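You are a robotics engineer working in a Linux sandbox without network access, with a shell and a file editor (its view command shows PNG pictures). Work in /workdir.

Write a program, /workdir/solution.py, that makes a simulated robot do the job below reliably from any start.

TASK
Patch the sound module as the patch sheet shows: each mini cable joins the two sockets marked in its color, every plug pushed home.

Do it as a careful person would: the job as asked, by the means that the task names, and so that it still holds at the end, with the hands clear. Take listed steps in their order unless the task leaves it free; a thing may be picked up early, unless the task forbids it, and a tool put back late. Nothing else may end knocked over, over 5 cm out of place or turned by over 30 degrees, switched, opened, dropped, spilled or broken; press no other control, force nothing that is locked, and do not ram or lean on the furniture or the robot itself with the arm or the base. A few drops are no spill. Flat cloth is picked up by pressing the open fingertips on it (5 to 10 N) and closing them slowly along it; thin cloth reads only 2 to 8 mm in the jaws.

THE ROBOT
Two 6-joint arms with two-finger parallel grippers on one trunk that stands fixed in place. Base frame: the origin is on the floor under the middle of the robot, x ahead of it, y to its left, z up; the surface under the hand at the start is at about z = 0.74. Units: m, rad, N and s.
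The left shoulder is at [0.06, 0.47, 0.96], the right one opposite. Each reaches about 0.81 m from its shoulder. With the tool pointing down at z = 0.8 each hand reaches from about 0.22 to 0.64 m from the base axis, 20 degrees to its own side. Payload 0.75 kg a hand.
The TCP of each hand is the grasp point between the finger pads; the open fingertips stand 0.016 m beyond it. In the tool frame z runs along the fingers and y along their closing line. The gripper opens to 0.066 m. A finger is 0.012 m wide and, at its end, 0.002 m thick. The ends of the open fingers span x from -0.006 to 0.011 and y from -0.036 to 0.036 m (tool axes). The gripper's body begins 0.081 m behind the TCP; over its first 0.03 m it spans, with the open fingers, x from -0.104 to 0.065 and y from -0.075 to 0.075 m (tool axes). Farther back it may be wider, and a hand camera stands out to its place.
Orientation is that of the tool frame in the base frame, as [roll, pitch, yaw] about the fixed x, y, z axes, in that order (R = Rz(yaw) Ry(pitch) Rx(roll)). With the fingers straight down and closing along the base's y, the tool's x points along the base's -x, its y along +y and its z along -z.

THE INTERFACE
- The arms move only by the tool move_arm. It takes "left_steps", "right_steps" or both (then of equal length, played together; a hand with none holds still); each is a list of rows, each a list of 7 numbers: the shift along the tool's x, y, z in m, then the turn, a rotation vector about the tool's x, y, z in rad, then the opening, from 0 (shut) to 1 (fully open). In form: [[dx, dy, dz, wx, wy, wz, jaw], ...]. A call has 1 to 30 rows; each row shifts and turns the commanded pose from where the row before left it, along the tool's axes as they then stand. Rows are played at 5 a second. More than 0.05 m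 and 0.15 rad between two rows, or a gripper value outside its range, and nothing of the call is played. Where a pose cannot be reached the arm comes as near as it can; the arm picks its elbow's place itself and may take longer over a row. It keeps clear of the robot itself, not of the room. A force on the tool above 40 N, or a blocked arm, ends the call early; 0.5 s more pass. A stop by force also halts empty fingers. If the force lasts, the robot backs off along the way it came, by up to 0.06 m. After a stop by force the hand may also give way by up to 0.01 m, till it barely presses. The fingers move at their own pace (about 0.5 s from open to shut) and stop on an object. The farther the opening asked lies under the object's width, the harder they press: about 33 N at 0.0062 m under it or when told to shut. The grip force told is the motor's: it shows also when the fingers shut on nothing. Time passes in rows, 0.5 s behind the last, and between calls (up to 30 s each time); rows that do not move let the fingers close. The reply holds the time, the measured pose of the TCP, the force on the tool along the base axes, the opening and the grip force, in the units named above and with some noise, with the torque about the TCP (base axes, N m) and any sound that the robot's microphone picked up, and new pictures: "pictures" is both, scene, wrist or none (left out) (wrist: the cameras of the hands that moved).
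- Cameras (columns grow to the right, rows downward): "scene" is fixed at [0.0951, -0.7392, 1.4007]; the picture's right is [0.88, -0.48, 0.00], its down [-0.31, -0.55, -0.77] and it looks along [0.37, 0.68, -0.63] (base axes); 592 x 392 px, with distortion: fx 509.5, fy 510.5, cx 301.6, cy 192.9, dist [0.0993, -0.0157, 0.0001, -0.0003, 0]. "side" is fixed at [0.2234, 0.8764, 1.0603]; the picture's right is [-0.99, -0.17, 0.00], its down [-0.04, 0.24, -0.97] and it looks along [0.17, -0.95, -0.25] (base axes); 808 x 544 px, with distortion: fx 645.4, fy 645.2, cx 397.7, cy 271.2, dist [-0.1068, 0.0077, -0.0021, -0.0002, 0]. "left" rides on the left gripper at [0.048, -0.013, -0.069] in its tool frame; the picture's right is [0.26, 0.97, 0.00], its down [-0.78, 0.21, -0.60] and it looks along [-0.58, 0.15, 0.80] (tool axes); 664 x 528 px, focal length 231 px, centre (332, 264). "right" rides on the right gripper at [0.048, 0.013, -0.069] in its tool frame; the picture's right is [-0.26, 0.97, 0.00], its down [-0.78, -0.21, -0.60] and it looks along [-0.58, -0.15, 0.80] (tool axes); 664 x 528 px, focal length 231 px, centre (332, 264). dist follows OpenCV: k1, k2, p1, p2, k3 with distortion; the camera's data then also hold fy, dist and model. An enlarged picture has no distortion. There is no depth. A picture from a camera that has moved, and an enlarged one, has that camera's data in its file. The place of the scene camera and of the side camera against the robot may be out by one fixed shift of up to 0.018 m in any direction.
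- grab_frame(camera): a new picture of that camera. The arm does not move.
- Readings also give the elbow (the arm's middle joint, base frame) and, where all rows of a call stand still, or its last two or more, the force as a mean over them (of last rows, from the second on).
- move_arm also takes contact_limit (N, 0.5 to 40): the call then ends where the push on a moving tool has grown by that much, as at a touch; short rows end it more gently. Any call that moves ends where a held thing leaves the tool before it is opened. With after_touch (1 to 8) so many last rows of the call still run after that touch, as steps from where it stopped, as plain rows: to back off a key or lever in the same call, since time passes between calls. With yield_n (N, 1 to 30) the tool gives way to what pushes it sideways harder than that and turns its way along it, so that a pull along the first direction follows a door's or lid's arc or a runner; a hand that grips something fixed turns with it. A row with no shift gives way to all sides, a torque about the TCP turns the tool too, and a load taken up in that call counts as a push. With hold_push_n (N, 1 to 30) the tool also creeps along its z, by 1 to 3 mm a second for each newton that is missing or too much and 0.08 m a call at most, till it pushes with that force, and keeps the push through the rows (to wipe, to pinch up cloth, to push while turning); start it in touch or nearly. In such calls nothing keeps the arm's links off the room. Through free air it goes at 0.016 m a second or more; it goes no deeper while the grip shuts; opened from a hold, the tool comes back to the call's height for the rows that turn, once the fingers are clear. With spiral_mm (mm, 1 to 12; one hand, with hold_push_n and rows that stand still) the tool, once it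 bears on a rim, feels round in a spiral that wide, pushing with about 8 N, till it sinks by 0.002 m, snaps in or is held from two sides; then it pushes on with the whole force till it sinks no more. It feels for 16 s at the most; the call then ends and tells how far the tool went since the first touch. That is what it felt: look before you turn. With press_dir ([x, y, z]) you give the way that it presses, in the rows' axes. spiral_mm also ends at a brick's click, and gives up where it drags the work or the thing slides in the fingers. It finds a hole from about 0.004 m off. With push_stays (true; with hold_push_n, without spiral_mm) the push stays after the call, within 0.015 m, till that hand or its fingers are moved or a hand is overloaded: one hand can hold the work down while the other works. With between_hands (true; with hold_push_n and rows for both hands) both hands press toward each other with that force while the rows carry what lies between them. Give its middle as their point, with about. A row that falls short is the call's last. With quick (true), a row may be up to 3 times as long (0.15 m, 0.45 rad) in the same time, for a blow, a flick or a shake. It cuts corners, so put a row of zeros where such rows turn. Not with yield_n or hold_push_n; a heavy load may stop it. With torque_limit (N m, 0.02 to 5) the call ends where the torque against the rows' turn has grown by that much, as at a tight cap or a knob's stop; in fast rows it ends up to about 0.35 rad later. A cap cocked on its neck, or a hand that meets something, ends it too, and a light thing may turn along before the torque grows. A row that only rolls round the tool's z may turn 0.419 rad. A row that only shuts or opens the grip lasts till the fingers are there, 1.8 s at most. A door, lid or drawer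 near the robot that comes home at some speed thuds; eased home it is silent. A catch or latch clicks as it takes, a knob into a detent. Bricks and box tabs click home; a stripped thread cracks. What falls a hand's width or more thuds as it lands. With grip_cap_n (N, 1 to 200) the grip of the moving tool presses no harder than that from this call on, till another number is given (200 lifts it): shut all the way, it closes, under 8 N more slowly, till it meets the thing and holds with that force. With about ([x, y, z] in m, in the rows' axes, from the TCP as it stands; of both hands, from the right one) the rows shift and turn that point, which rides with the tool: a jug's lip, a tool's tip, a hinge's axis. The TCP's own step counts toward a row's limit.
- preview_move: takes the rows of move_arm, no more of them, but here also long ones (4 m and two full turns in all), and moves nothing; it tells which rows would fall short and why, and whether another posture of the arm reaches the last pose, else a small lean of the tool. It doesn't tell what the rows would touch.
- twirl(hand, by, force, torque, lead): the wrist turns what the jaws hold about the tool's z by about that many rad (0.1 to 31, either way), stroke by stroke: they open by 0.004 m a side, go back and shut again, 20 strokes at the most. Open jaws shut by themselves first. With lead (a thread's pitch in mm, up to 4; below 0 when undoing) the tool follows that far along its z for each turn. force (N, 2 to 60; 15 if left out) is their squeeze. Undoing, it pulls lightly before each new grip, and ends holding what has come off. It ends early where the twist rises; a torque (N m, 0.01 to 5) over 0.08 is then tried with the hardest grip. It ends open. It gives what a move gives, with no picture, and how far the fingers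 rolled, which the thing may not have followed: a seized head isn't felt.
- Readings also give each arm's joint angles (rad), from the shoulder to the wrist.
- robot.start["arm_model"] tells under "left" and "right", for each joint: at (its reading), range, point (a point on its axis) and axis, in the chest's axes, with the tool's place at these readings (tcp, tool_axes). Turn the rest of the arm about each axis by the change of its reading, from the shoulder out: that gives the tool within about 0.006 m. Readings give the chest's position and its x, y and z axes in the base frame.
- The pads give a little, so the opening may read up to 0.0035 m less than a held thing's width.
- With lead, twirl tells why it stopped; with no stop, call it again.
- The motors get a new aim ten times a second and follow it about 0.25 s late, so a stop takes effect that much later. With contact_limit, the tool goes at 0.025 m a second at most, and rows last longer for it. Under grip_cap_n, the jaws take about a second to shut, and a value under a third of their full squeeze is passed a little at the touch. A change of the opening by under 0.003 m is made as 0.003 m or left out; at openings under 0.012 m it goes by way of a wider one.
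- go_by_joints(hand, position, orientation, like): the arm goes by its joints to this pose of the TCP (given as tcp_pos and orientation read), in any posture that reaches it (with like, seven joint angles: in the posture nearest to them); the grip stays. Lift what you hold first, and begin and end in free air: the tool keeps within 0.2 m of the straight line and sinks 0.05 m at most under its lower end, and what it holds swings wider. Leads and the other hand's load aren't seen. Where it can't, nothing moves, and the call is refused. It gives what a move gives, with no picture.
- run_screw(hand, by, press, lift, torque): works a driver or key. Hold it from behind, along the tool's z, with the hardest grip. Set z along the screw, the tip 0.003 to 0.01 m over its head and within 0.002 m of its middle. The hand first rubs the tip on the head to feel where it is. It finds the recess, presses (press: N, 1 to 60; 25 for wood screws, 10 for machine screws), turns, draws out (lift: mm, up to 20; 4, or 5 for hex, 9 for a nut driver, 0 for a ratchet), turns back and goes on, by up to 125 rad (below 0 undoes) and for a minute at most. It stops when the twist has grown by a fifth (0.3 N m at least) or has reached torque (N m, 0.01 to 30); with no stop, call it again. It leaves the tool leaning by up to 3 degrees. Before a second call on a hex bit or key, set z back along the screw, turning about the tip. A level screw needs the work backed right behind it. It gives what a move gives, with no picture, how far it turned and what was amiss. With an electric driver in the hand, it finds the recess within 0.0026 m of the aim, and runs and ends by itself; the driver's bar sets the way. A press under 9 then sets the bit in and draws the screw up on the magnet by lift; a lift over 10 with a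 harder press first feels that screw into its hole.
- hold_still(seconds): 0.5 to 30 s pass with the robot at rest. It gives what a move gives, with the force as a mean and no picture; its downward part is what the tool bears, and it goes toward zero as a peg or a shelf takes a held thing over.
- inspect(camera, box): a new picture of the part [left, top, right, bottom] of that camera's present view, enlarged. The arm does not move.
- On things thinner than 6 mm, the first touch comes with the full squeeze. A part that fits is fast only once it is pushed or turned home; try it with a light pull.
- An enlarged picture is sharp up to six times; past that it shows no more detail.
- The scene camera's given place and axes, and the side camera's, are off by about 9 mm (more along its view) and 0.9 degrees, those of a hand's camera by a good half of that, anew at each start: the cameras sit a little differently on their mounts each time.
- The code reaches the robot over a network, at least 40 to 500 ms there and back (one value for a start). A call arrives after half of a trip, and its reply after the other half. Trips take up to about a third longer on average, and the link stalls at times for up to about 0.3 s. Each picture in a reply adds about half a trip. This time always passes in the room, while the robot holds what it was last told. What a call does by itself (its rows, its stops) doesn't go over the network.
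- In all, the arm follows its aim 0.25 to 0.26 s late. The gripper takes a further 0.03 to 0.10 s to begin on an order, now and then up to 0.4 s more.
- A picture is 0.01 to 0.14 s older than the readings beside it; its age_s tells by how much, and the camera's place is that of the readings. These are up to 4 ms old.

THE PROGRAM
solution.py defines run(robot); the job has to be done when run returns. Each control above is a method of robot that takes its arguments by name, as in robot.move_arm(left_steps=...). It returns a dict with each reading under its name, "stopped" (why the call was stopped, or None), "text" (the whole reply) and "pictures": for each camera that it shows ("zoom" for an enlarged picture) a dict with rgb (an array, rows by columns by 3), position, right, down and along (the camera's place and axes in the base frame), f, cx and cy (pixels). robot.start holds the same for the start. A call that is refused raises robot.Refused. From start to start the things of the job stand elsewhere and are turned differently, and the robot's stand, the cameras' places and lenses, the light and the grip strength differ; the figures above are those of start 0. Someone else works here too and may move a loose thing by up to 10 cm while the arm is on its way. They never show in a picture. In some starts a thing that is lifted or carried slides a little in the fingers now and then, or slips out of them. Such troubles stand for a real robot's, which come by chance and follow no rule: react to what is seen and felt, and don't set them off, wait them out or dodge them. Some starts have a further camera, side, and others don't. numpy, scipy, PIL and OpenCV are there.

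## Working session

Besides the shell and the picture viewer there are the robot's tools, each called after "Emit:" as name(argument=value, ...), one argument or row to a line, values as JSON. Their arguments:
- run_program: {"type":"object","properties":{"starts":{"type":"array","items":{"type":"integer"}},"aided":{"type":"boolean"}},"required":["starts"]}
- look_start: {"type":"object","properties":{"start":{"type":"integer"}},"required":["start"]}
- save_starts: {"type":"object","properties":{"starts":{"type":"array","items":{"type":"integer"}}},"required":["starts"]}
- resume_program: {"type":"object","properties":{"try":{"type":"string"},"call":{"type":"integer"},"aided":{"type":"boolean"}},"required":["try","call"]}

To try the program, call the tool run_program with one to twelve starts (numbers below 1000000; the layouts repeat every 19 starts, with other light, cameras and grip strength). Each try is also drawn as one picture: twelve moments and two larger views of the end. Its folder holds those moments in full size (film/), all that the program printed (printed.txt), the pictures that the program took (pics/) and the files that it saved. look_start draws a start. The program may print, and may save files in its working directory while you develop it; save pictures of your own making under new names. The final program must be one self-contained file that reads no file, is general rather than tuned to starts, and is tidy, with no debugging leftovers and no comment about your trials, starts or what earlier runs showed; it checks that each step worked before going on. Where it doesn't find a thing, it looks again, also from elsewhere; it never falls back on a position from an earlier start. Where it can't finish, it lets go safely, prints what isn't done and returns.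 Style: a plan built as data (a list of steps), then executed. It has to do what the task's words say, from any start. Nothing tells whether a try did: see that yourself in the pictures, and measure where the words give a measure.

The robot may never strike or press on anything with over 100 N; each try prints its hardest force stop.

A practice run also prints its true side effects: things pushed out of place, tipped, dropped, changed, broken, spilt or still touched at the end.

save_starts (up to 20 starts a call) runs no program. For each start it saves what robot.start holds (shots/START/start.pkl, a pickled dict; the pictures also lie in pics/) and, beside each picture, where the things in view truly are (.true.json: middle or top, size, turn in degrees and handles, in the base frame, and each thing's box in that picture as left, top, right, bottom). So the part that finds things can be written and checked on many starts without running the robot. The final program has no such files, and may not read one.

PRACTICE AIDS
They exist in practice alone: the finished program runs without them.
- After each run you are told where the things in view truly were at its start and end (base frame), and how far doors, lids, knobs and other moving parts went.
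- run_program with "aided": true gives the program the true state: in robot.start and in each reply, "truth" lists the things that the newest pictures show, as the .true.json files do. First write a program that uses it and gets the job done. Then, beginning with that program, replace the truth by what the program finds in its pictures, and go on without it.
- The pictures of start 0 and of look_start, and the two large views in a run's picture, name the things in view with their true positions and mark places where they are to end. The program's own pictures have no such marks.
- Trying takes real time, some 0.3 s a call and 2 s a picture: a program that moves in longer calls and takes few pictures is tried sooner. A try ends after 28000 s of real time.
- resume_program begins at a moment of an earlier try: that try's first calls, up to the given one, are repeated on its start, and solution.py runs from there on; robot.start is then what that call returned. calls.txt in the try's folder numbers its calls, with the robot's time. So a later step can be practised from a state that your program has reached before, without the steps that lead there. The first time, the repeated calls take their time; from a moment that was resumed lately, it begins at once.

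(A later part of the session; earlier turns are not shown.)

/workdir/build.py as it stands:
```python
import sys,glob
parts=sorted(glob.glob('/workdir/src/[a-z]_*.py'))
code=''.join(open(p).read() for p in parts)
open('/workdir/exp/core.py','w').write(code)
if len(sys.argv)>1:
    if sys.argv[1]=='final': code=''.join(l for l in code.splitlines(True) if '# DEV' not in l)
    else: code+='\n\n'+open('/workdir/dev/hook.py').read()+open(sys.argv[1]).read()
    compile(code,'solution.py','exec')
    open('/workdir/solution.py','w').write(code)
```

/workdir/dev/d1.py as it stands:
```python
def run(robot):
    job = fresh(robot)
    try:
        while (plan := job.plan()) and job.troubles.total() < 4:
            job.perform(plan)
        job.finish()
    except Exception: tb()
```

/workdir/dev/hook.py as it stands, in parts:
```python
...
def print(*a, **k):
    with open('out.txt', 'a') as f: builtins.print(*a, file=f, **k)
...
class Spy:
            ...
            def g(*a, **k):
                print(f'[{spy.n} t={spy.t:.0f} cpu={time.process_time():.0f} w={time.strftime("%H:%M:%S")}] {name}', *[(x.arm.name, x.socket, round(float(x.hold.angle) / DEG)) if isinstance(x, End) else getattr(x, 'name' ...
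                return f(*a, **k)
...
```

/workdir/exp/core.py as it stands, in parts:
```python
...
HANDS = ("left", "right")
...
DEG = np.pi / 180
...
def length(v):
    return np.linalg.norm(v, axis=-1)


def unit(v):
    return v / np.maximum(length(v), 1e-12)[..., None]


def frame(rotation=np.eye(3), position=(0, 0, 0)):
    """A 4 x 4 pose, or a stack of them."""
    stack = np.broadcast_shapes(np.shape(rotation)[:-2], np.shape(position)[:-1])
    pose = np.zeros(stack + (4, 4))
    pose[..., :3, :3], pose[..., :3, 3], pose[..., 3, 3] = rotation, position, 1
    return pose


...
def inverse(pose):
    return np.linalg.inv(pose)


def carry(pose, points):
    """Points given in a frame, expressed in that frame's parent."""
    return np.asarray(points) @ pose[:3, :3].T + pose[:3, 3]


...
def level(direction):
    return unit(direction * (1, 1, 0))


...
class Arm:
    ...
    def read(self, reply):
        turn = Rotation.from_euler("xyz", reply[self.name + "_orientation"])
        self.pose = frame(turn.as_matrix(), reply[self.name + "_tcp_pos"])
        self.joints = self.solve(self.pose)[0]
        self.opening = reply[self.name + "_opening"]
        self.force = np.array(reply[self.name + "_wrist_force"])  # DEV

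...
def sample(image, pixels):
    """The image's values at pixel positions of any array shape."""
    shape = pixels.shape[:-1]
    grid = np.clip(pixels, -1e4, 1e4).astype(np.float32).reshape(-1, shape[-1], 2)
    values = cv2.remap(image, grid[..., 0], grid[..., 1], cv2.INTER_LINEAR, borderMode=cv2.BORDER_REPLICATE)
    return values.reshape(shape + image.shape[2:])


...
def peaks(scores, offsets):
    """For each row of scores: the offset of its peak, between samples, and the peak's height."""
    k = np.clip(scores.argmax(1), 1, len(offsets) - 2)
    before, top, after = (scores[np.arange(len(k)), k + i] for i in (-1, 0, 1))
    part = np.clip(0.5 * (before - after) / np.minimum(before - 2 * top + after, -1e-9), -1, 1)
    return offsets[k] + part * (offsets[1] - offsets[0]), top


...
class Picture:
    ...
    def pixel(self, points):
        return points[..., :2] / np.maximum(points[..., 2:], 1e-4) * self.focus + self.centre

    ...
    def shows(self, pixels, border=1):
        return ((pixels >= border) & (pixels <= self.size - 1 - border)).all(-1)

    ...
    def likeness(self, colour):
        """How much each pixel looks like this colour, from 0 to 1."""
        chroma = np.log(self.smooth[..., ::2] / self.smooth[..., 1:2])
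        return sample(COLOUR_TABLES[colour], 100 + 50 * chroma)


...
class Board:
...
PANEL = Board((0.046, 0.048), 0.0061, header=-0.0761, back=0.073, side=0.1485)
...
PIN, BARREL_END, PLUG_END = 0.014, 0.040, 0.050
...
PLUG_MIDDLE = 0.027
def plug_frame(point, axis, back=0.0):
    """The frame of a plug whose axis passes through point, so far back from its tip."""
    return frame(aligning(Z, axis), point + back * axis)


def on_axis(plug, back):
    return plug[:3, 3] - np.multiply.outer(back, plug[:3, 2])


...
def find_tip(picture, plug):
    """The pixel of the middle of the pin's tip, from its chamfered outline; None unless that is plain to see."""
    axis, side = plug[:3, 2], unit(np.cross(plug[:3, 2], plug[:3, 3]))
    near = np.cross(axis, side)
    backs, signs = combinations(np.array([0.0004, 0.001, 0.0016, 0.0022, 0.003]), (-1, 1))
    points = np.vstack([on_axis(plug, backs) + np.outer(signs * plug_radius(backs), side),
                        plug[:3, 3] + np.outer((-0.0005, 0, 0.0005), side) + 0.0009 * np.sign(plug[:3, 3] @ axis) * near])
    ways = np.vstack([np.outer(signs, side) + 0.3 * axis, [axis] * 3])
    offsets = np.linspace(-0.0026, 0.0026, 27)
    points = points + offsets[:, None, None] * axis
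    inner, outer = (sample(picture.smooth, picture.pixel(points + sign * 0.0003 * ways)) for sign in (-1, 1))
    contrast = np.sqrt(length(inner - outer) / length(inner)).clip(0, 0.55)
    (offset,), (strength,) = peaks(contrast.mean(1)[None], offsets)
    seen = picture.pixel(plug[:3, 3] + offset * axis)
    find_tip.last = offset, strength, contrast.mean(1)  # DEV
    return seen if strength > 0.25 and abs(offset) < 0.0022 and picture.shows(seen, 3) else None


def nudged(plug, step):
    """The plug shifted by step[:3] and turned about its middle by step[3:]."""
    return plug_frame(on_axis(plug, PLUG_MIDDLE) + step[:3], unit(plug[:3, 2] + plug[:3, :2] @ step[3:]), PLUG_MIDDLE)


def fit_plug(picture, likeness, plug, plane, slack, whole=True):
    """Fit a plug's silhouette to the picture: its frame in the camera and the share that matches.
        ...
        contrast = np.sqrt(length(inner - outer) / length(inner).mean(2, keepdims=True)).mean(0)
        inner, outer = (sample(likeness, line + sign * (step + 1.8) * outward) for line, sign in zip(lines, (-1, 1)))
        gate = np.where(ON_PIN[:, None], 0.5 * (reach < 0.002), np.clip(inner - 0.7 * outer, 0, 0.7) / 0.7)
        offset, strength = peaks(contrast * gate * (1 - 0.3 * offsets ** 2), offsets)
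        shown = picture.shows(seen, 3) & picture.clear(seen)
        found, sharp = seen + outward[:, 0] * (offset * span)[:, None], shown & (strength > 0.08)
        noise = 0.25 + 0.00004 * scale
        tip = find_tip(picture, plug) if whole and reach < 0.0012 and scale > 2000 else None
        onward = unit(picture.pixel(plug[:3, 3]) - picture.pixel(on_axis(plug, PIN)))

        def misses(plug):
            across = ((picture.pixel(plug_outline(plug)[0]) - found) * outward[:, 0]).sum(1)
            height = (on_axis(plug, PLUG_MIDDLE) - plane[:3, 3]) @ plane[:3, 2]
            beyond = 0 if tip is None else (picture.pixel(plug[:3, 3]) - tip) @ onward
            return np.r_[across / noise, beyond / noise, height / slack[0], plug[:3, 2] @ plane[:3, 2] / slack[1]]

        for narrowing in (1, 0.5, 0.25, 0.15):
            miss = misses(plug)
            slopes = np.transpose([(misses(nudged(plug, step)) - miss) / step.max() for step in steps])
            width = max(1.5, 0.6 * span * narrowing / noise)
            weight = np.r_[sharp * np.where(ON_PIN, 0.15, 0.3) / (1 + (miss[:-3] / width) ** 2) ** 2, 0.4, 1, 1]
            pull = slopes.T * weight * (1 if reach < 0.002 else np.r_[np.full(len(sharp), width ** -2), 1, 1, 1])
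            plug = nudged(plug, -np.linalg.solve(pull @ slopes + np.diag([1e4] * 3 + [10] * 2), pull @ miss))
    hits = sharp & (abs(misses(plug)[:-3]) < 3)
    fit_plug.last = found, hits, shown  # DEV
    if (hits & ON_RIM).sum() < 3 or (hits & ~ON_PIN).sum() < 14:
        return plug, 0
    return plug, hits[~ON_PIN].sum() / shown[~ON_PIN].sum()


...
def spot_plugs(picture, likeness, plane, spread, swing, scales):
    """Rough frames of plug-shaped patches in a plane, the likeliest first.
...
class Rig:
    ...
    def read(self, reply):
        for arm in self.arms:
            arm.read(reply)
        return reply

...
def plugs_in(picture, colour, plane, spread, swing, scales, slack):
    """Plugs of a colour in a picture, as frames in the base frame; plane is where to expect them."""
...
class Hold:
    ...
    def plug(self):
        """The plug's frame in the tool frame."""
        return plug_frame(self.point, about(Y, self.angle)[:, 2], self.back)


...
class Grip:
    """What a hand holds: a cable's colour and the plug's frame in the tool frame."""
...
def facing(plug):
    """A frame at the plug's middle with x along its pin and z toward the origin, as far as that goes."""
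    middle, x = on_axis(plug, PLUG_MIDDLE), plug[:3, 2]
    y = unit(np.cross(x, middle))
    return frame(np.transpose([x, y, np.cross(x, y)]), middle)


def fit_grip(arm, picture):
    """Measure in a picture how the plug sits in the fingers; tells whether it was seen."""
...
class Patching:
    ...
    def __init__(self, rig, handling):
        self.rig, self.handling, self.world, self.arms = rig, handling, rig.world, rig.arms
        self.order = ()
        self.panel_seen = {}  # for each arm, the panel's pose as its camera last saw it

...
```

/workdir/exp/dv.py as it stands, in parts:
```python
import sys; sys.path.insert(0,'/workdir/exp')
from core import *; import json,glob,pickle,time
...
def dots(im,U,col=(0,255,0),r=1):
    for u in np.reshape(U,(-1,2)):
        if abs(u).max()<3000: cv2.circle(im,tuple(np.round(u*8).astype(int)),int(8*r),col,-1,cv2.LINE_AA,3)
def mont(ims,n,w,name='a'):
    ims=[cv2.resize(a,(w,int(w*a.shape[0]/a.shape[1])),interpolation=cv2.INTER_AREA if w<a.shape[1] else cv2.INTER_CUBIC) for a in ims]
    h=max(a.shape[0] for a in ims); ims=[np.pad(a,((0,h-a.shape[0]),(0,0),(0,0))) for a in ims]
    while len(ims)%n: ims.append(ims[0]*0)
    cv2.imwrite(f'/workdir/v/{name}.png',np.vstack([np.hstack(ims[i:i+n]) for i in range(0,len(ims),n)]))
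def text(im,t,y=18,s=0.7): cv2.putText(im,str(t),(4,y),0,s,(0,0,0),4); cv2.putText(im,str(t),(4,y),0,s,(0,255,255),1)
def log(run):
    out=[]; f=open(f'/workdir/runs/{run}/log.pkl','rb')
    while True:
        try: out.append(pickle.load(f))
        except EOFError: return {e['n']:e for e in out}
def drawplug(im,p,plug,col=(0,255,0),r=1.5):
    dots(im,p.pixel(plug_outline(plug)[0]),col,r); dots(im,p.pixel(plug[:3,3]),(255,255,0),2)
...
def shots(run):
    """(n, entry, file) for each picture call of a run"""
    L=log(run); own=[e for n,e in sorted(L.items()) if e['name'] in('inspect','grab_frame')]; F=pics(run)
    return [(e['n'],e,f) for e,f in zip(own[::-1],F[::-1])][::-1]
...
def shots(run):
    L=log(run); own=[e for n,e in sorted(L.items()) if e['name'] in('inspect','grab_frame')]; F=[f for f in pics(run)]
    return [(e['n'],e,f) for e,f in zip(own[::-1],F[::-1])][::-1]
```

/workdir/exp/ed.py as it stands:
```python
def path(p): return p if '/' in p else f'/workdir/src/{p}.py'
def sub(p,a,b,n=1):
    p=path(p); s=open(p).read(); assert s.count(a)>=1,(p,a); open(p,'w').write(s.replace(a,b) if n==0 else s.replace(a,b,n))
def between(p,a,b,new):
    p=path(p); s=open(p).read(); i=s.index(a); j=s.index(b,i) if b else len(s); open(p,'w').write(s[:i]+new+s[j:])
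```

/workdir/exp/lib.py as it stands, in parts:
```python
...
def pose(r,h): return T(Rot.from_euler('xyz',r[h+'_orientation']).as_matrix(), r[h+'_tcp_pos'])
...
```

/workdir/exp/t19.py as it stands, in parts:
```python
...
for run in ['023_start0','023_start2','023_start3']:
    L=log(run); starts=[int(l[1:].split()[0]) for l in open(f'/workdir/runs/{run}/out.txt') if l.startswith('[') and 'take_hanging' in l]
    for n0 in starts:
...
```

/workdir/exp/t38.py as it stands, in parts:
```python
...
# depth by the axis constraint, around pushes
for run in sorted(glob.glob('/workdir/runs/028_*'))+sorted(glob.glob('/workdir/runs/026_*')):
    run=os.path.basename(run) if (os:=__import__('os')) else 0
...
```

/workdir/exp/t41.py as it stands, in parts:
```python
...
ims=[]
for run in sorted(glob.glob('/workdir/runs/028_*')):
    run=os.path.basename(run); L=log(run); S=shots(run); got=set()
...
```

View /workdir/v/a.png

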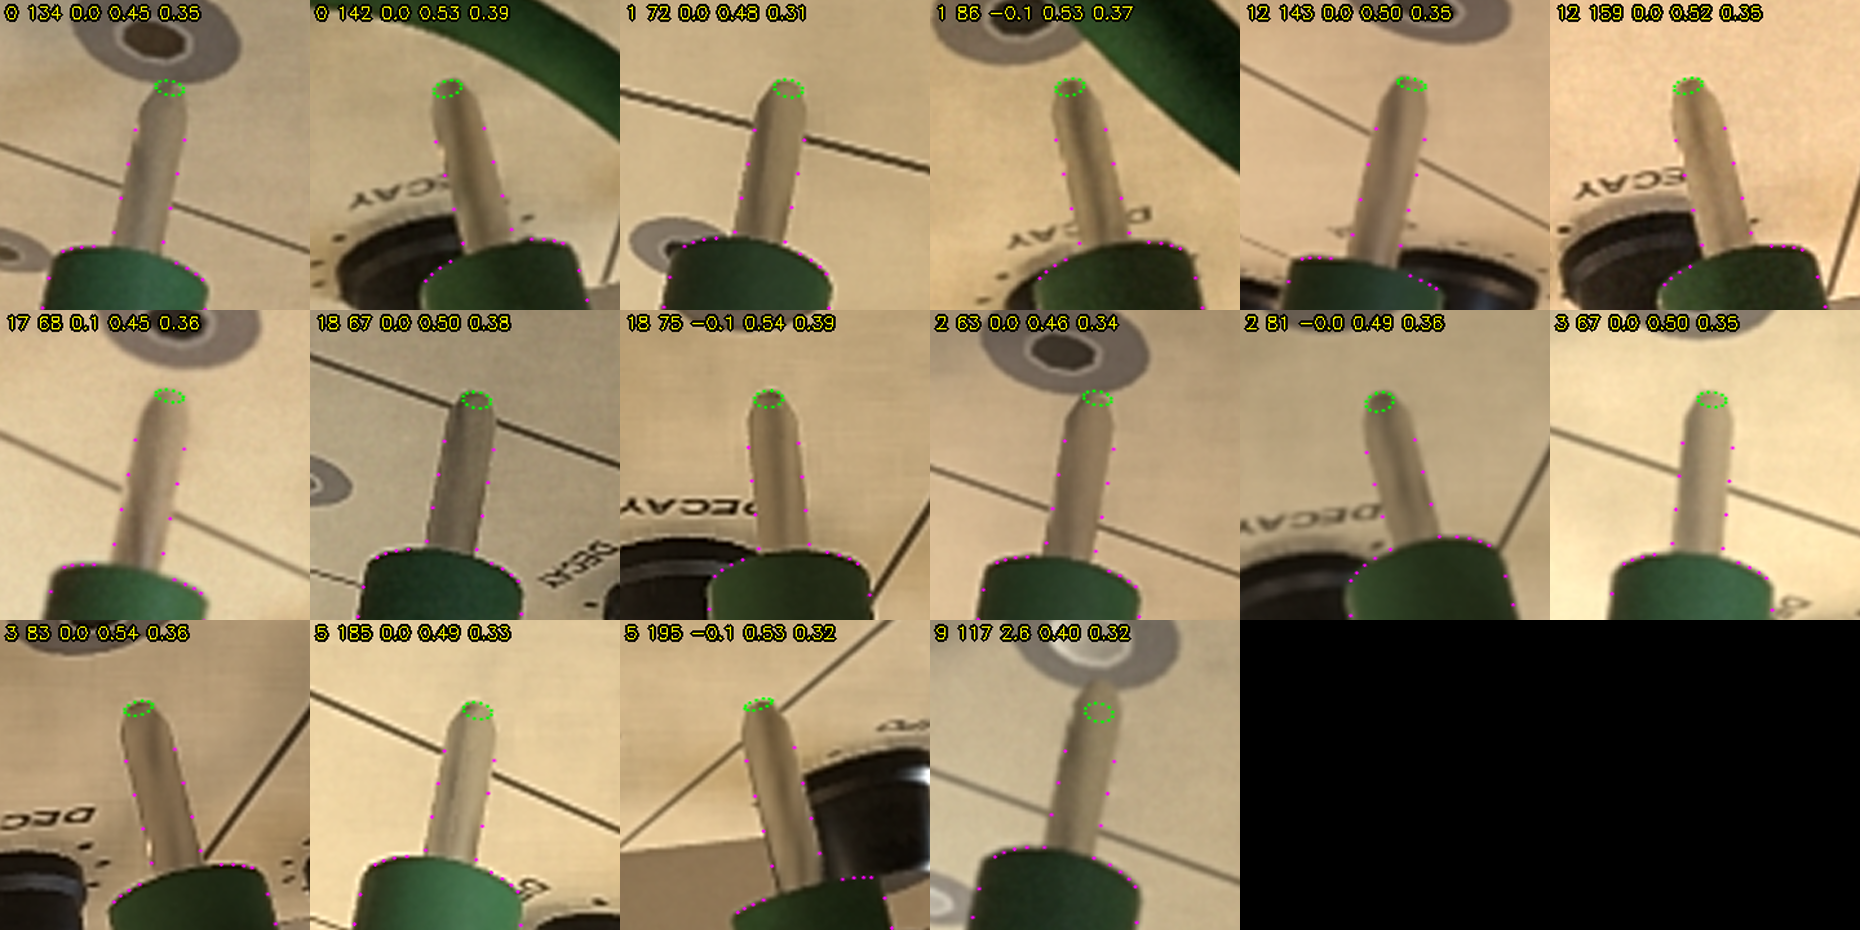

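```bash
cd /workdir && cat > exp/e1.py <<'E'
import sys; sys.path.insert(0,'/workdir/exp')
from ed import *
between('e_plug','    offsets = np.linspace(-0.0026, 0.0026, 27)','def nudged','''    onward, aside = np.linspace(-0.0034, 0.0034, 35), np.linspace(-0.0008, 0.0008, 9)
    points = points + np.outer(onward, axis)[:, None, None] + np.outer(aside, side)[:, None]
    inner, outer = (sample(picture.smooth, picture.pixel(points + sign * 0.0003 * ways)) for sign in (-1, 1))
    contrast = np.sqrt(length(inner - outer) / length(inner)).clip(0, 0.6).mean(2)
    (onward,), (strength,) = peaks(contrast.max(1)[None], onward)
    (aside,), _ = peaks(contrast.max(0)[None], aside)
    seen = picture.pixel(plug[:3, 3] + onward * axis + aside * side)
    find_tip.last = onward, strength, contrast.max(1)  # DEV
    return seen if strength > 0.35 and abs(onward) < 0.003 and picture.shows(seen, 3) else None


''')
sub('e_plug','''        onward = unit(picture.pixel(plug[:3, 3]) - picture.pixel(on_axis(plug, PIN)))
''','')
sub('e_plug','beyond = 0 if tip is None else (picture.pixel(plug[:3, 3]) - tip) @ onward','beyond = np.zeros(2) if tip is None else picture.pixel(plug[:3, 3]) - tip')
sub('e_plug','''(1 + (miss[:-3] / width) ** 2) ** 2, 0.4, 1, 1]''','''(1 + (miss[:-4] / width) ** 2) ** 2, 0.6, 0.6, 1, 1]''')
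sub('e_plug','width ** -2), 1, 1, 1])','width ** -2), 1, 1, 1, 1])')
sub('e_plug','misses(plug)[:-3]','misses(plug)[:-4]')
sub('e_plug','fit_plug.last = found, hits, shown','fit_plug.last = found, hits, shown, tip')
E
python3 exp/e1.py && python3 build.py dev/d1.py && cat > exp/t42.py <<'E'
from dv import *
import os, core, core_028; core.print=core_028.print=lambda *a,**k:None
# per grip: free sightings old/new, then where the tip was after the first peck (pre-peck grip carried along)
def stats(P,eye):
    P=np.array(P); T=P[:,:3,3]-eye; d=length(T); u=unit(T.mean(0)); perp=length(T/d[:,None]*d.mean()-u*d.mean()); an=np.degrees(np.arctan2(P[:,0,2],P[:,2,2]))
    return f'd {d.mean()*1e3:.1f}±{d.std()*1e3:.2f} p {np.sqrt((perp**2).mean())*1e3:.2f} a {an.mean():.1f}±{an.std():.1f}'
for run in sorted(glob.glob('/workdir/runs/026_*'))+sorted(glob.glob('/workdir/runs/028_*')):
    run=os.path.basename(run); L=log(run); S=shots(run); cur={}
    txt=open(f'/workdir/runs/{run}/out.txt').read()
    for n,e,f in S:
        if e['name']!='inspect' or n+1 not in L or n-1 not in L: continue
        nm=e['kw']['camera']; a,p=seen(e,f); i=HANDS.index(nm)
        if not a.grip or getattr(a.grip,'socket',None): cur.pop(nm,None); continue
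        if a.pose[2,3]>.87: cur[nm]=[]; continue
        if cur.get(nm) is None: continue
        ps=L[n+1]['panel_seen']; ps=ps.get(nm) if isinstance(ps,dict) else ps
        if ps is None: continue
        res=[]
        for m in (core_028,core):
            a,p=seen(e,f); g=m.Grip(None,None); vars(g).update(vars(a.grip)); g.sightings=[]; a.grip=g; ok=m.fit_grip(a,p); res.append(g.plug if ok else None)
        if res[0] is None or res[1] is None: continue
        T=inverse(ps)@a.pose; z=(T@res[0])[2,3]
        if z>.0035:
            if z<.05: cur[nm].append(res)
            continue
        R=cur.pop(nm)
        if len(R)<2: continue
        eye=a.mount[:3,3]; out=[]
        for k in (0,1):
            P=[r[k] for r in R]; tip=np.median([q[:3,3] for q in P],0); moved=length(unit(on_axis(res[k],PIN)-eye)-unit(np.median([on_axis(q,PIN) for q in P],0)-eye))*85
            t=carry(T,tip); dot=PANEL.dots[length(PANEL.dots-t).argmin()]; h=level(t-carry(T,eye)); t=(t-dot)*1e3
            out.append(f'{stats(P,eye)} f {t@h:4.1f} s {t@np.cross(Z,h):4.1f} z {t[2]:4.1f}')
        print(run[1:3],run[9:],n,len(R),f'mv {moved:.1f}',' | '.join(out))
E
python3 exp/t42.py
```

```text
26 0 65 4 mv 0.2 d 89.0±0.48 p 0.26 a 42.1±1.2 f  0.3 s -0.1 z -3.1 | d 88.3±0.17 p 0.03 a 43.8±0.2 f -0.6 s -0.2 z -3.0
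26 0 74 3 mv 0.3 d 93.9±1.93 p 0.68 a 49.8±2.9 f -0.5 s  2.2 z  0.4 | d 95.9±0.31 p 0.08 a 45.5±0.6 f  2.9 s  2.3 z -0.0
26 0 254 4 mv 0.8 d 90.3±0.58 p 0.22 a 45.9±0.9 f -1.7 s  0.3 z -3.6 | d 90.3±0.45 p 0.06 a 46.3±0.2 f -1.8 s  0.3 z -3.5
26 0 263 3 mv 0.6 d 89.2±1.14 p 0.41 a 49.4±1.1 f -0.3 s -0.0 z -3.0 | d 88.8±0.44 p 0.08 a 48.6±0.4 f -0.9 s -0.0 z -2.7
26 0 330 3 mv 0.1 d 82.4±0.55 p 0.44 a 56.1±2.3 f -1.3 s -0.0 z -0.1 | d 84.0±0.31 p 0.01 a 53.5±0.2 f  0.8 s -0.3 z -0.3
26 1 91 3 mv 0.3 d 96.3±0.50 p 0.22 a 44.7±1.0 f  0.2 s  0.3 z -2.6 | d 95.2±0.48 p 0.35 a 47.5±1.5 f -0.6 s  0.3 z -2.2
26 1 104 4 mv 0.5 d 108.7±0.70 p 0.46 a 39.4±2.1 f  1.7 s -1.1 z -1.6 | d 108.9±1.90 p 1.17 a 39.6±4.9 f  2.0 s -0.8 z -1.6
26 1 208 3 mv 0.4 d 88.1±0.85 p 0.27 a 50.0±1.1 f -1.4 s  0.7 z -1.1 | d 89.1±0.17 p 0.05 a 47.9±0.3 f -0.5 s  0.7 z -1.2
26 1 219 3 mv 0.7 d 99.5±1.99 p 0.73 a 50.8±3.0 f -2.6 s  0.0 z -4.0 | d 100.7±0.51 p 0.06 a 48.3±0.6 f -0.7 s  0.0 z -4.1
26 1 290 5 mv 0.2 d 93.3±0.73 p 0.30 a 44.0±1.4 f  0.4 s  0.4 z -1.3 | d 92.1±0.54 p 0.08 a 47.4±0.6 f -0.7 s  0.3 z -1.5
26 1 301 3 mv 0.2 d 99.3±0.55 p 0.20 a 47.8±1.0 f  0.4 s -0.3 z -1.3 | d 98.4±0.15 p 0.05 a 50.5±0.3 f -0.5 s -0.3 z -1.4
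26 1 373 5 mv 0.3 d 93.2±0.88 p 0.63 a 55.3±3.1 f  0.5 s -0.9 z  0.4 | d 94.5±0.42 p 0.12 a 51.6±0.3 f  1.6 s -0.9 z  0.4
26 1 400 5 mv 0.0 d 104.8±1.29 p 0.64 a 43.1±2.8 f  0.9 s -0.2 z -1.3 | d 102.9±0.74 p 0.06 a 48.7±0.3 f -1.3 s -0.1 z -0.8
26 2 64 3 mv 0.2 d 98.6±1.19 p 0.36 a 53.4±1.6 f  0.7 s  0.1 z -4.1 | d 98.3±0.54 p 0.05 a 54.2±0.4 f  0.4 s  0.1 z -4.1
26 2 85 9 mv 0.8 d 90.2±0.83 p 0.52 a 48.9±2.1 f -1.2 s 11.4 z  1.3 | d 90.1±0.27 p 0.26 a 49.1±0.6 f -1.5 s 11.4 z  1.3
26 3 69 3 mv 0.4 d 109.0±1.45 p 0.58 a 43.3±2.6 f  1.3 s  0.3 z -4.2 | d 108.6±0.07 p 0.03 a 44.9±0.2 f  0.9 s -0.1 z -4.3
26 3 78 3 mv 0.1 d 105.1±0.63 p 0.52 a 51.6±2.7 f -0.2 s  1.6 z  0.0 | d 106.2±0.20 p 0.06 a 48.5±0.2 f  1.6 s  1.6 z -0.0
26 3 163 5 mv 0.1 d 101.2±1.36 p 0.40 a 54.0±1.8 f  1.9 s -0.3 z  0.5 | d 104.4±0.51 p 0.06 a 47.8±0.2 f  5.7 s -0.4 z  0.4
26 3 194 3 mv 0.2 d 100.0±0.98 p 0.27 a 51.8±1.0 f -1.7 s -0.1 z -2.5 | d 100.4±0.22 p 0.06 a 51.2±0.5 f -0.6 s -0.0 z -2.8
28 0 136 3 mv 0.3 d 89.9±0.27 p 0.11 a 48.2±0.5 f  1.2 s  0.0 z -3.4 | d 89.7±0.27 p 0.16 a 48.7±0.9 f  1.0 s  0.0 z -3.3
28 0 144 2 mv 1.1 d 93.6±0.44 p 0.12 a 51.2±0.0 f  1.3 s -0.1 z -3.9 | d 93.6±0.06 p 0.06 a 51.7±0.6 f  1.3 s -0.1 z -4.0
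28 1 74 4 mv 0.4 d 94.9±0.46 p 0.19 a 44.9±0.8 f  2.2 s -0.0 z -3.8 | d 93.9±0.26 p 0.07 a 47.4±0.3 f  1.3 s -0.1 z -3.7
28 1 88 5 mv 0.4 d 94.6±1.39 p 0.59 a 49.6±2.8 f  0.2 s -0.4 z -1.0 | d 95.1±2.32 p 0.69 a 51.1±2.6 f -1.0 s -0.3 z -1.3
28 12 145 2 mv 0.1 d 96.5±0.84 p 0.29 a 57.2±1.2 f  1.9 s  0.0 z -4.5 | d 95.4±0.13 p 0.02 a 59.2±0.1 f  0.7 s -0.0 z -4.5
28 12 155 3 mv 0.3 d 96.6±2.55 p 0.94 a 48.2±4.1 f -3.5 s -4.3 z  2.0 | d 94.6±1.30 p 0.14 a 54.6±0.7 f -4.7 s -4.3 z  2.1
28 17 70 2 mv 0.8 d 103.7±0.75 p 0.58 a 47.5±3.1 f  3.3 s -2.7 z -3.2 | d 101.5±0.22 p 0.05 a 54.2±0.4 f  0.8 s -2.8 z -3.1
28 17 126 4 mv 0.4 d 97.9±1.01 p 0.43 a 53.5±1.4 f  2.0 s -0.2 z -1.8 | d 98.2±0.29 p 0.23 a 52.9±0.2 f  2.0 s -0.2 z -1.8
28 18 69 5 mv 0.5 d 94.6±0.82 p 0.25 a 45.8±1.0 f  1.6 s -0.8 z -4.7 | d 94.4±0.40 p 0.09 a 46.0±0.6 f  1.3 s -1.0 z -4.8
28 18 77 2 mv 0.7 d 94.8±0.95 p 0.25 a 49.2±0.7 f  1.3 s  1.4 z -4.1 | d 95.7±0.19 p 0.11 a 47.1±0.9 f  2.3 s  1.4 z -4.1
28 18 138 2 mv 1.0 d 89.1±0.13 p 0.07 a 59.4±0.4 f  0.9 s  1.0 z -4.1 | d 89.4±0.13 p 0.03 a 59.2±0.2 f  1.1 s  1.0 z -4.2
28 18 146 2 mv 0.9 d 97.6±0.69 p 0.06 a 40.9±0.1 f  2.7 s  2.1 z -3.7 | d 97.7±1.08 p 0.23 a 42.3±0.1 f  2.6 s  1.9 z -3.9
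28 2 65 3 mv 0.4 d 104.6±0.29 p 0.15 a 44.9±0.6 f  2.6 s -2.9 z -1.1 | d 103.4±0.39 p 0.14 a 47.9±0.8 f  1.2 s -3.1 z -1.0
28 2 83 2 mv 1.0 d 89.1±0.48 p 0.09 a 52.0±0.1 f  1.7 s -0.2 z -5.0 | d 91.9±0.09 p 0.03 a 46.8±0.1 f  4.8 s -0.0 z -5.2
28 3 63 2 mv 0.0 d 105.8±0.98 p 0.19 a 41.1±0.7 f -0.8 s  0.7 z  3.2 | d 104.8±0.44 p 0.04 a 42.9±0.5 f -2.0 s  0.6 z  3.5
28 3 85 3 mv 0.2 d 103.8±0.63 p 0.21 a 50.4±1.0 f  1.1 s -0.0 z -3.5 | d 104.0±0.18 p 0.03 a 49.8±0.3 f  1.2 s -0.1 z -3.4
28 5 187 4 mv 0.2 d 95.6±0.68 p 0.26 a 43.1±1.1 f -0.1 s -0.2 z -6.2 | d 95.2±0.33 p 0.18 a 43.6±0.9 f -0.7 s -0.2 z -5.9
28 9 119 3 mv 0.6 d 98.9±0.64 p 0.27 a 43.6±1.1 f  3.6 s -4.2 z -2.9 | d 95.5±0.72 p 0.33 a 51.5±1.5 f  0.4 s -4.4 z -2.5
28 9 164 3 mv 1.4 d 95.5±0.34 p 0.27 a 48.2±1.5 f  3.2 s -3.3 z -3.6 | d 94.3±0.66 p 0.08 a 51.2±0.5 f  1.8 s -3.5 z -3.4
```

```bash
cd /workdir && cat > exp/t43.py <<'E'
from dv import *
import os, core, core_028; core.print=core_028.print=lambda *a,**k:None
# lying plugs during home_in: height and tilt, old / new
for run in sorted(glob.glob('/workdir/runs/028_*')):
    run=os.path.basename(run); L=log(run); S=shots(run); out=[[],[]]; plug=None
    for n,e,f in S:
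        if e['name']!='inspect': continue
        a,p=seen(e,f)
        if a.grip: break
        if a.jaw>.5: continue
        if plug is None:
            plug=plug_frame(carry(a.pose,(.0045,0,.012))-.05*Z,level(a.pose[:3,0]),.029)
        for k,m in enumerate((core_028,core)):
            plane=p.pose@facing(inverse(p.pose)@plug)
            r=m.plugs_in(p,'green',plane,.025,36*DEG,(.88,1,1.14),(.025,.2))
            r=sorted(r,key=lambda q:length(q[:3,3]-plug[:3,3]))
            out[k].append(f'{on_axis(r[0],.029)[2]*1e3-740:5.1f}/{np.degrees(r[0][2,2]):3.0f}' if r else '    -    ')
            if k and r: plug=r[0]
    print(run[9:].ljust(2),'old',*out[0]); print('   new',*out[1])
E
python3 exp/t43.py
```

```text
0  old   6.4/  1   0.7/ 12   1.4/ 13   5.3/  8  -0.2/ -1   4.4/ -1  -0.8/ -2  -0.5/ -3   3.3/  3
   new   6.0/  5   0.0/ 18   1.4/ 13   5.3/  9   2.5/ -5     -         -      -0.5/ -1   3.9/  4
1  old  -5.5/ -2  -1.6/  5  -0.4/ -3
   new  -5.3/ -4  -1.1/  2     -    
10 old   3.1/  1   2.7/ -8  -0.4/ -1   0.2/ -2  -1.0/  0   0.4/  2  -0.8/  6
   new   2.1/  0   1.1/ -1     -         -      -5.9/  1   0.1/  7   3.1/ -3
11 old   0.5/  4   0.3/  7  -0.8/ 11
   new  -0.6/ 14  -0.1/ 10  -1.9/ 18
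12 old   9.7/ -6   3.5/ 12   3.5/  7   3.7/ 10   2.8/  8   3.3/ 10   3.6/  6   1.9/  9
   new   8.5/  7   2.8/ 12   2.3/ 11   3.0/ 13   0.8/  8   2.4/ 11   3.9/ 14   0.8/  4
17 old   3.2/ -8   0.5/ 12   2.2/  7   2.0/  2
   new   3.8/  8  -0.1/ 24   1.1/ 15   0.8/ 14
18 old   2.7/ -5   3.1/ -3   1.1/  6
   new   2.9/ -4   2.5/  8   1.5/  8
2  old  -0.3/ -4   4.8/  8   1.1/  4
   new   5.8/  5   3.6/  6   0.1/ 15
3  old  -1.7/ -1  -1.8/  4  -5.7/  8
   new  -1.6/  6  -1.6/  6  -5.5/  4
5  old   1.8/ -1   6.1/  3   3.6/  4
   new   6.8/  3   5.2/  7   4.0/ -5
7  old   1.2/ -7   1.6/ -1   2.1/  0
   new   1.6/ -9   3.1/ -9   2.9/ -4
9  old   2.5/  0   4.6/ -0   2.5/  4   2.1/  2
   new   2.3/ -1   4.0/  5   2.2/  2   2.5/ -1
```

```bash
cd /workdir && cat > exp/t44.py <<'E'
from dv import *
import os, core; core.print=lambda *a,**k:None
ims=[]
for run in sorted(glob.glob('/workdir/runs/028_*')):
    run=os.path.basename(run); L=log(run); S=shots(run); out=[]; plug=None; k=0
    for n,e,f in S:
        if e['name']!='inspect': continue
        a,p=seen(e,f)
        if a.grip: break
        if a.jaw>.5: continue
        if plug is None: plug=plug_frame(carry(a.pose,(.0045,0,.012))-.05*Z,level(a.pose[:3,0]),.029)
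        mid=on_axis(plug,PLUG_MIDDLE); x=level(plug[:3,2]); plane=frame(np.transpose([x,np.cross(Z,x),Z]),(*mid[:2],.7435))
        r=core.plugs_in(p,'green',plane,.025,36*DEG,(.88,1,1.14),(float(sys.argv[1]),float(sys.argv[2])))
        r=sorted(r,key=lambda q:length(q[:3,3]-plug[:3,3]))
        out.append(f'{on_axis(r[0],.029)[2]*1e3-740:5.1f}/{np.degrees(r[0][2,2]):3.0f}' if r else '    -    ')
        if r: plug=r[0]
        k+=1
        if k in (3,6) and run[9:] in ('0','1','10','12','17','3','11','2','7'):
            im=cv2.imread(f); drawplug(im,p,inverse(p.pose)@plug,r=2); text(im,f'{run[9:]} {n} {out[-1]}'); ims.append(im[60:470,130:540])
    print(run[9:].ljust(2),*out)
mont(ims,6,310)
E
python3 exp/t44.py .002 .02
```

```text
0    4.5/  1   4.3/ -0   4.6/ -0   2.4/  0   4.4/ -0   5.1/  0   3.9/ -0  -0.4/  0   4.9/  0
1   -2.5/ -0  -3.2/  0  -2.8/  0
10   3.9/ -0   2.0/  0   3.9/ -0   2.7/ -0   3.1/ -0   3.0/ -0   4.0/ -0
11  -1.5/  1  -0.8/  0  -0.2/  0
12   6.4/ -0   5.2/  0   4.2/ -0   5.3/ -0   4.1/ -0   4.9/ -1   2.3/  0   4.7/ -0
17   2.7/  0   1.8/  0     -       2.6/  0
18   2.4/ -0     -      -0.1/  1
2    3.5/ -0   2.0/  0   2.4/  0
3   -1.8/  2  -2.0/  2  -3.0/  2
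5    3.2/ -0   4.1/ -1   4.9/ -0
7    1.4/  0   2.5/ -0   2.8/ -0
9    2.4/  0   2.4/  2   2.3/ -0   2.9/ -0
```

View /workdir/v/a.png

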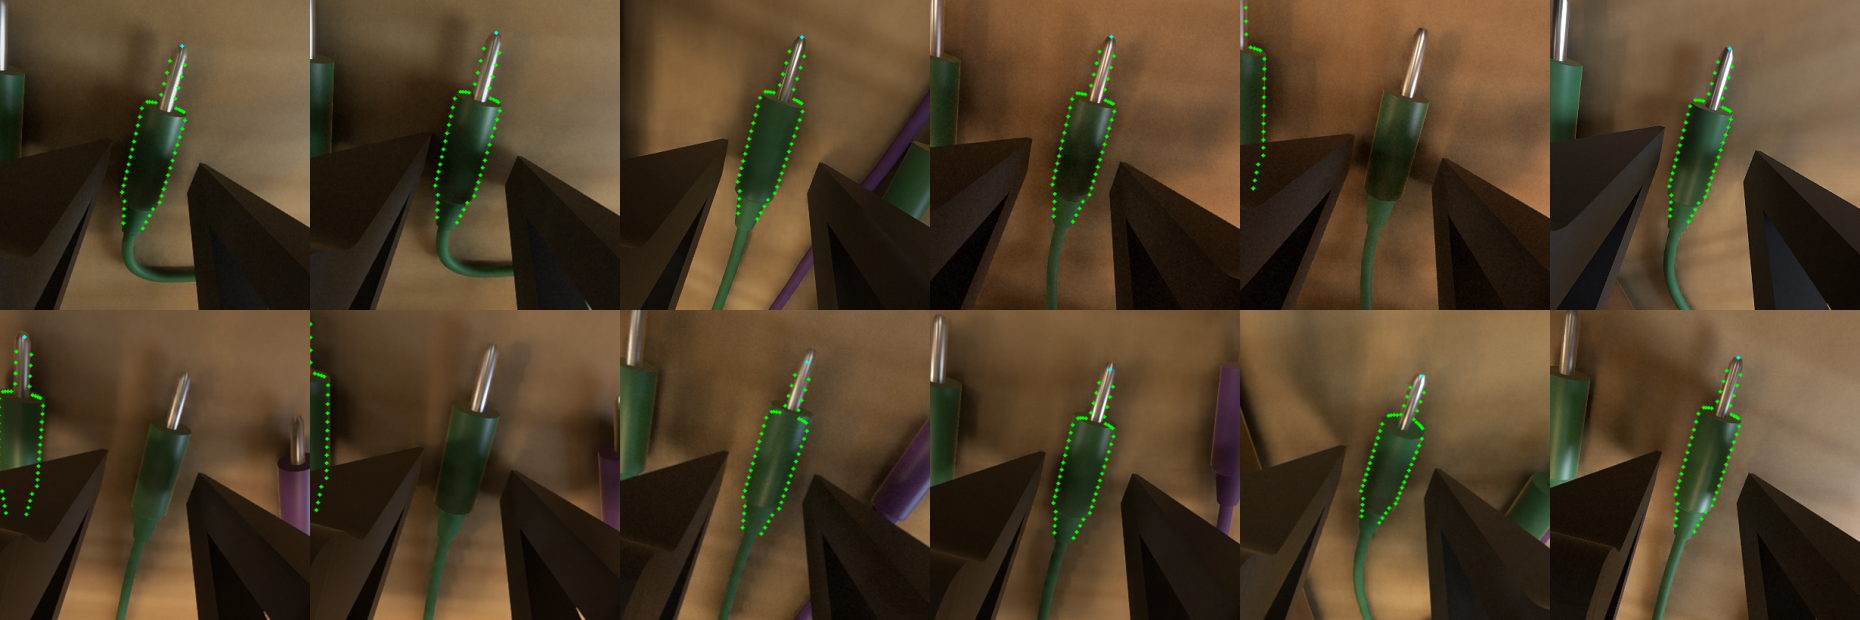

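```bash
cd /workdir && cat > exp/t45.py <<'E'
from dv import *
import os, core; core.print=lambda *a,**k:None
ims=[]
for run in sorted(glob.glob('/workdir/runs/028_*'))+sorted(glob.glob('/workdir/runs/026_*')):
    run=os.path.basename(run); L=log(run); S=shots(run); out=[]; plug=None; col=None
    steps=[(int(l[1:].split()[0]),l.split()[-2:]) for l in open(f'/workdir/runs/{run}/out.txt') if l.startswith('[')]
    for n,e,f in S:
        st=[s for k,s in steps if k<n]
        if e['name']!='inspect' or not st or st[-1][0]!='pick': plug=None; continue
        col=st[-1][1]; a,p=seen(e,f)
        if a.grip or a.jaw>.5: plug=None; continue
        if plug is None: plug=plug_frame(np.r_[carry(a.pose,(.0045,0,.012))[:2],.7435],level(a.pose[:3,0]),.029); out.append('\n    '+col)
        mid=on_axis(plug,PLUG_MIDDLE); x=level(plug[:3,2]); plane=inverse(p.pose)@frame(np.transpose([x,np.cross(Z,x),Z]),mid)
        lk=p.likeness(col); sp=core.spot_plugs(p,lk,plane,.025,36*DEG,(.88,1,1.14)); sp=[s for s in sp if length(on_axis(s,PLUG_MIDDLE)-plane[:3,3])<.02]
        F=[core.fit_plug(p,lk,s,plane,(.004,.03),w) for s in sp[:1] for w in (False,True)]
        out.append('/'.join(f'{s:.2f}' for q,s in F)+(f'({on_axis(p.pose@F[0][0],.029)[2]*1e3-740:.1f},{on_axis(p.pose@F[1][0],.029)[2]*1e3-740:.1f})' if F else '--'))
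        if F and F[0][1]>.5: plug=p.pose@F[0][0]
    print(run,*out)
E
python3 exp/t45.py | cut -c1-230
```

```text
028_start0 
    green 0.93/0.95(6.3,4.8) 0.72/0.75(0.9,4.5) 0.80/0.85(3.0,5.0) 0.85/0.00(5.4,-1.2) 0.78/0.85(2.0,4.4) 0.72/0.80(4.1,5.2) 0.78/0.70(-0.4,3.9) 0.88/0.88(-0.5,-1.3) 0.80/0.82(3.9,5.0)
028_start1 
    green -- 0.85/0.82(-4.9,-2.6) 0.82/0.88(-5.0,-2.6)
028_start10 
    green 1.00/0.90(3.0,4.1) 0.85/0.00(2.7,5.3) 0.78/0.57(-0.5,4.7) 0.88/0.82(0.0,2.1) 0.72/0.57(-0.5,-4.0) 0.72/0.57(0.1,4.0) 0.82/0.68(0.3,5.2)
028_start11 
    green -- -- 0.90/0.90(0.2,-0.4)
028_start12 
    green -- -- -- 0.78/0.62(5.2,1.3) 0.88/0.00(-0.3,-0.0) 0.80/0.70(4.6,1.5) 0.78/0.00(4.8,2.2) 0.00/0.82(-0.4,0.1)
028_start17 
    green 1.00/0.93(2.7,2.2) 0.93/0.00(2.4,0.9) 0.88/0.00(1.3,0.8) 0.90/0.00(0.8,-0.2)
028_start18 
    green 0.95/0.82(2.2,2.2) 0.93/0.00(3.1,3.9) 0.68/0.72(0.4,-0.5)
028_start2 
    green 0.95/0.95(3.5,3.5) 0.95/0.95(1.5,1.5) 0.88/0.85(1.8,1.8)
028_start3 
    green -- 0.95/0.85(-1.3,-2.5) 0.72/0.60(-2.5,-4.9)
028_start5 
    green 0.95/1.00(2.6,3.2) 0.95/0.95(2.7,4.2) 0.90/0.00(3.7,2.2)
028_start7 
    green 1.00/1.00(1.3,1.1) 1.00/1.00(2.3,2.4) 0.93/0.00(1.9,8.3)
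028_start9 
    green -- 0.90/0.60(6.2,6.1) 0.75/0.78(-1.3,-0.7) 0.72/0.72(-0.1,0.2)
026_start0 
    green 0.90/0.93(3.2,5.0) 0.78/0.88(1.1,2.9) 0.82/0.80(2.6,2.6) 
    yellow 1.00/1.00(8.4,8.2) 1.00/1.00(8.4,8.4) 1.00/1.00(8.4,8.4) 
    red 0.88/0.88(13.5,13.5) 0.97/0.93(9.6,10.0) 0.90/0.90(10.2,10.4)
026_start1 
    green -- -- -- 
    yellow 0.88/0.90(2.0,1.9) 0.90/0.88(2.9,2.6) 0.97/0.95(2.1,2.0) 
    red 0.88/0.88(7.6,7.4) 0.90/0.93(4.6,4.8) 0.85/0.85(4.4,4.3) 
    purple -- -- --
026_start2 
    green 0.88/0.90(0.8,0.9) 1.00/1.00(2.3,2.3) 0.97/0.97(1.8,2.0)
026_start3 
    green -- 0.95/0.88(-0.5,-2.3) 0.72/0.70(-2.9,-4.3) 0.75/0.80(-0.6,-2.9) 0.93/0.90(0.2,-2.1) 
    yellow 0.88/0.88(8.5,8.1) 0.90/0.93(5.7,5.8)
```

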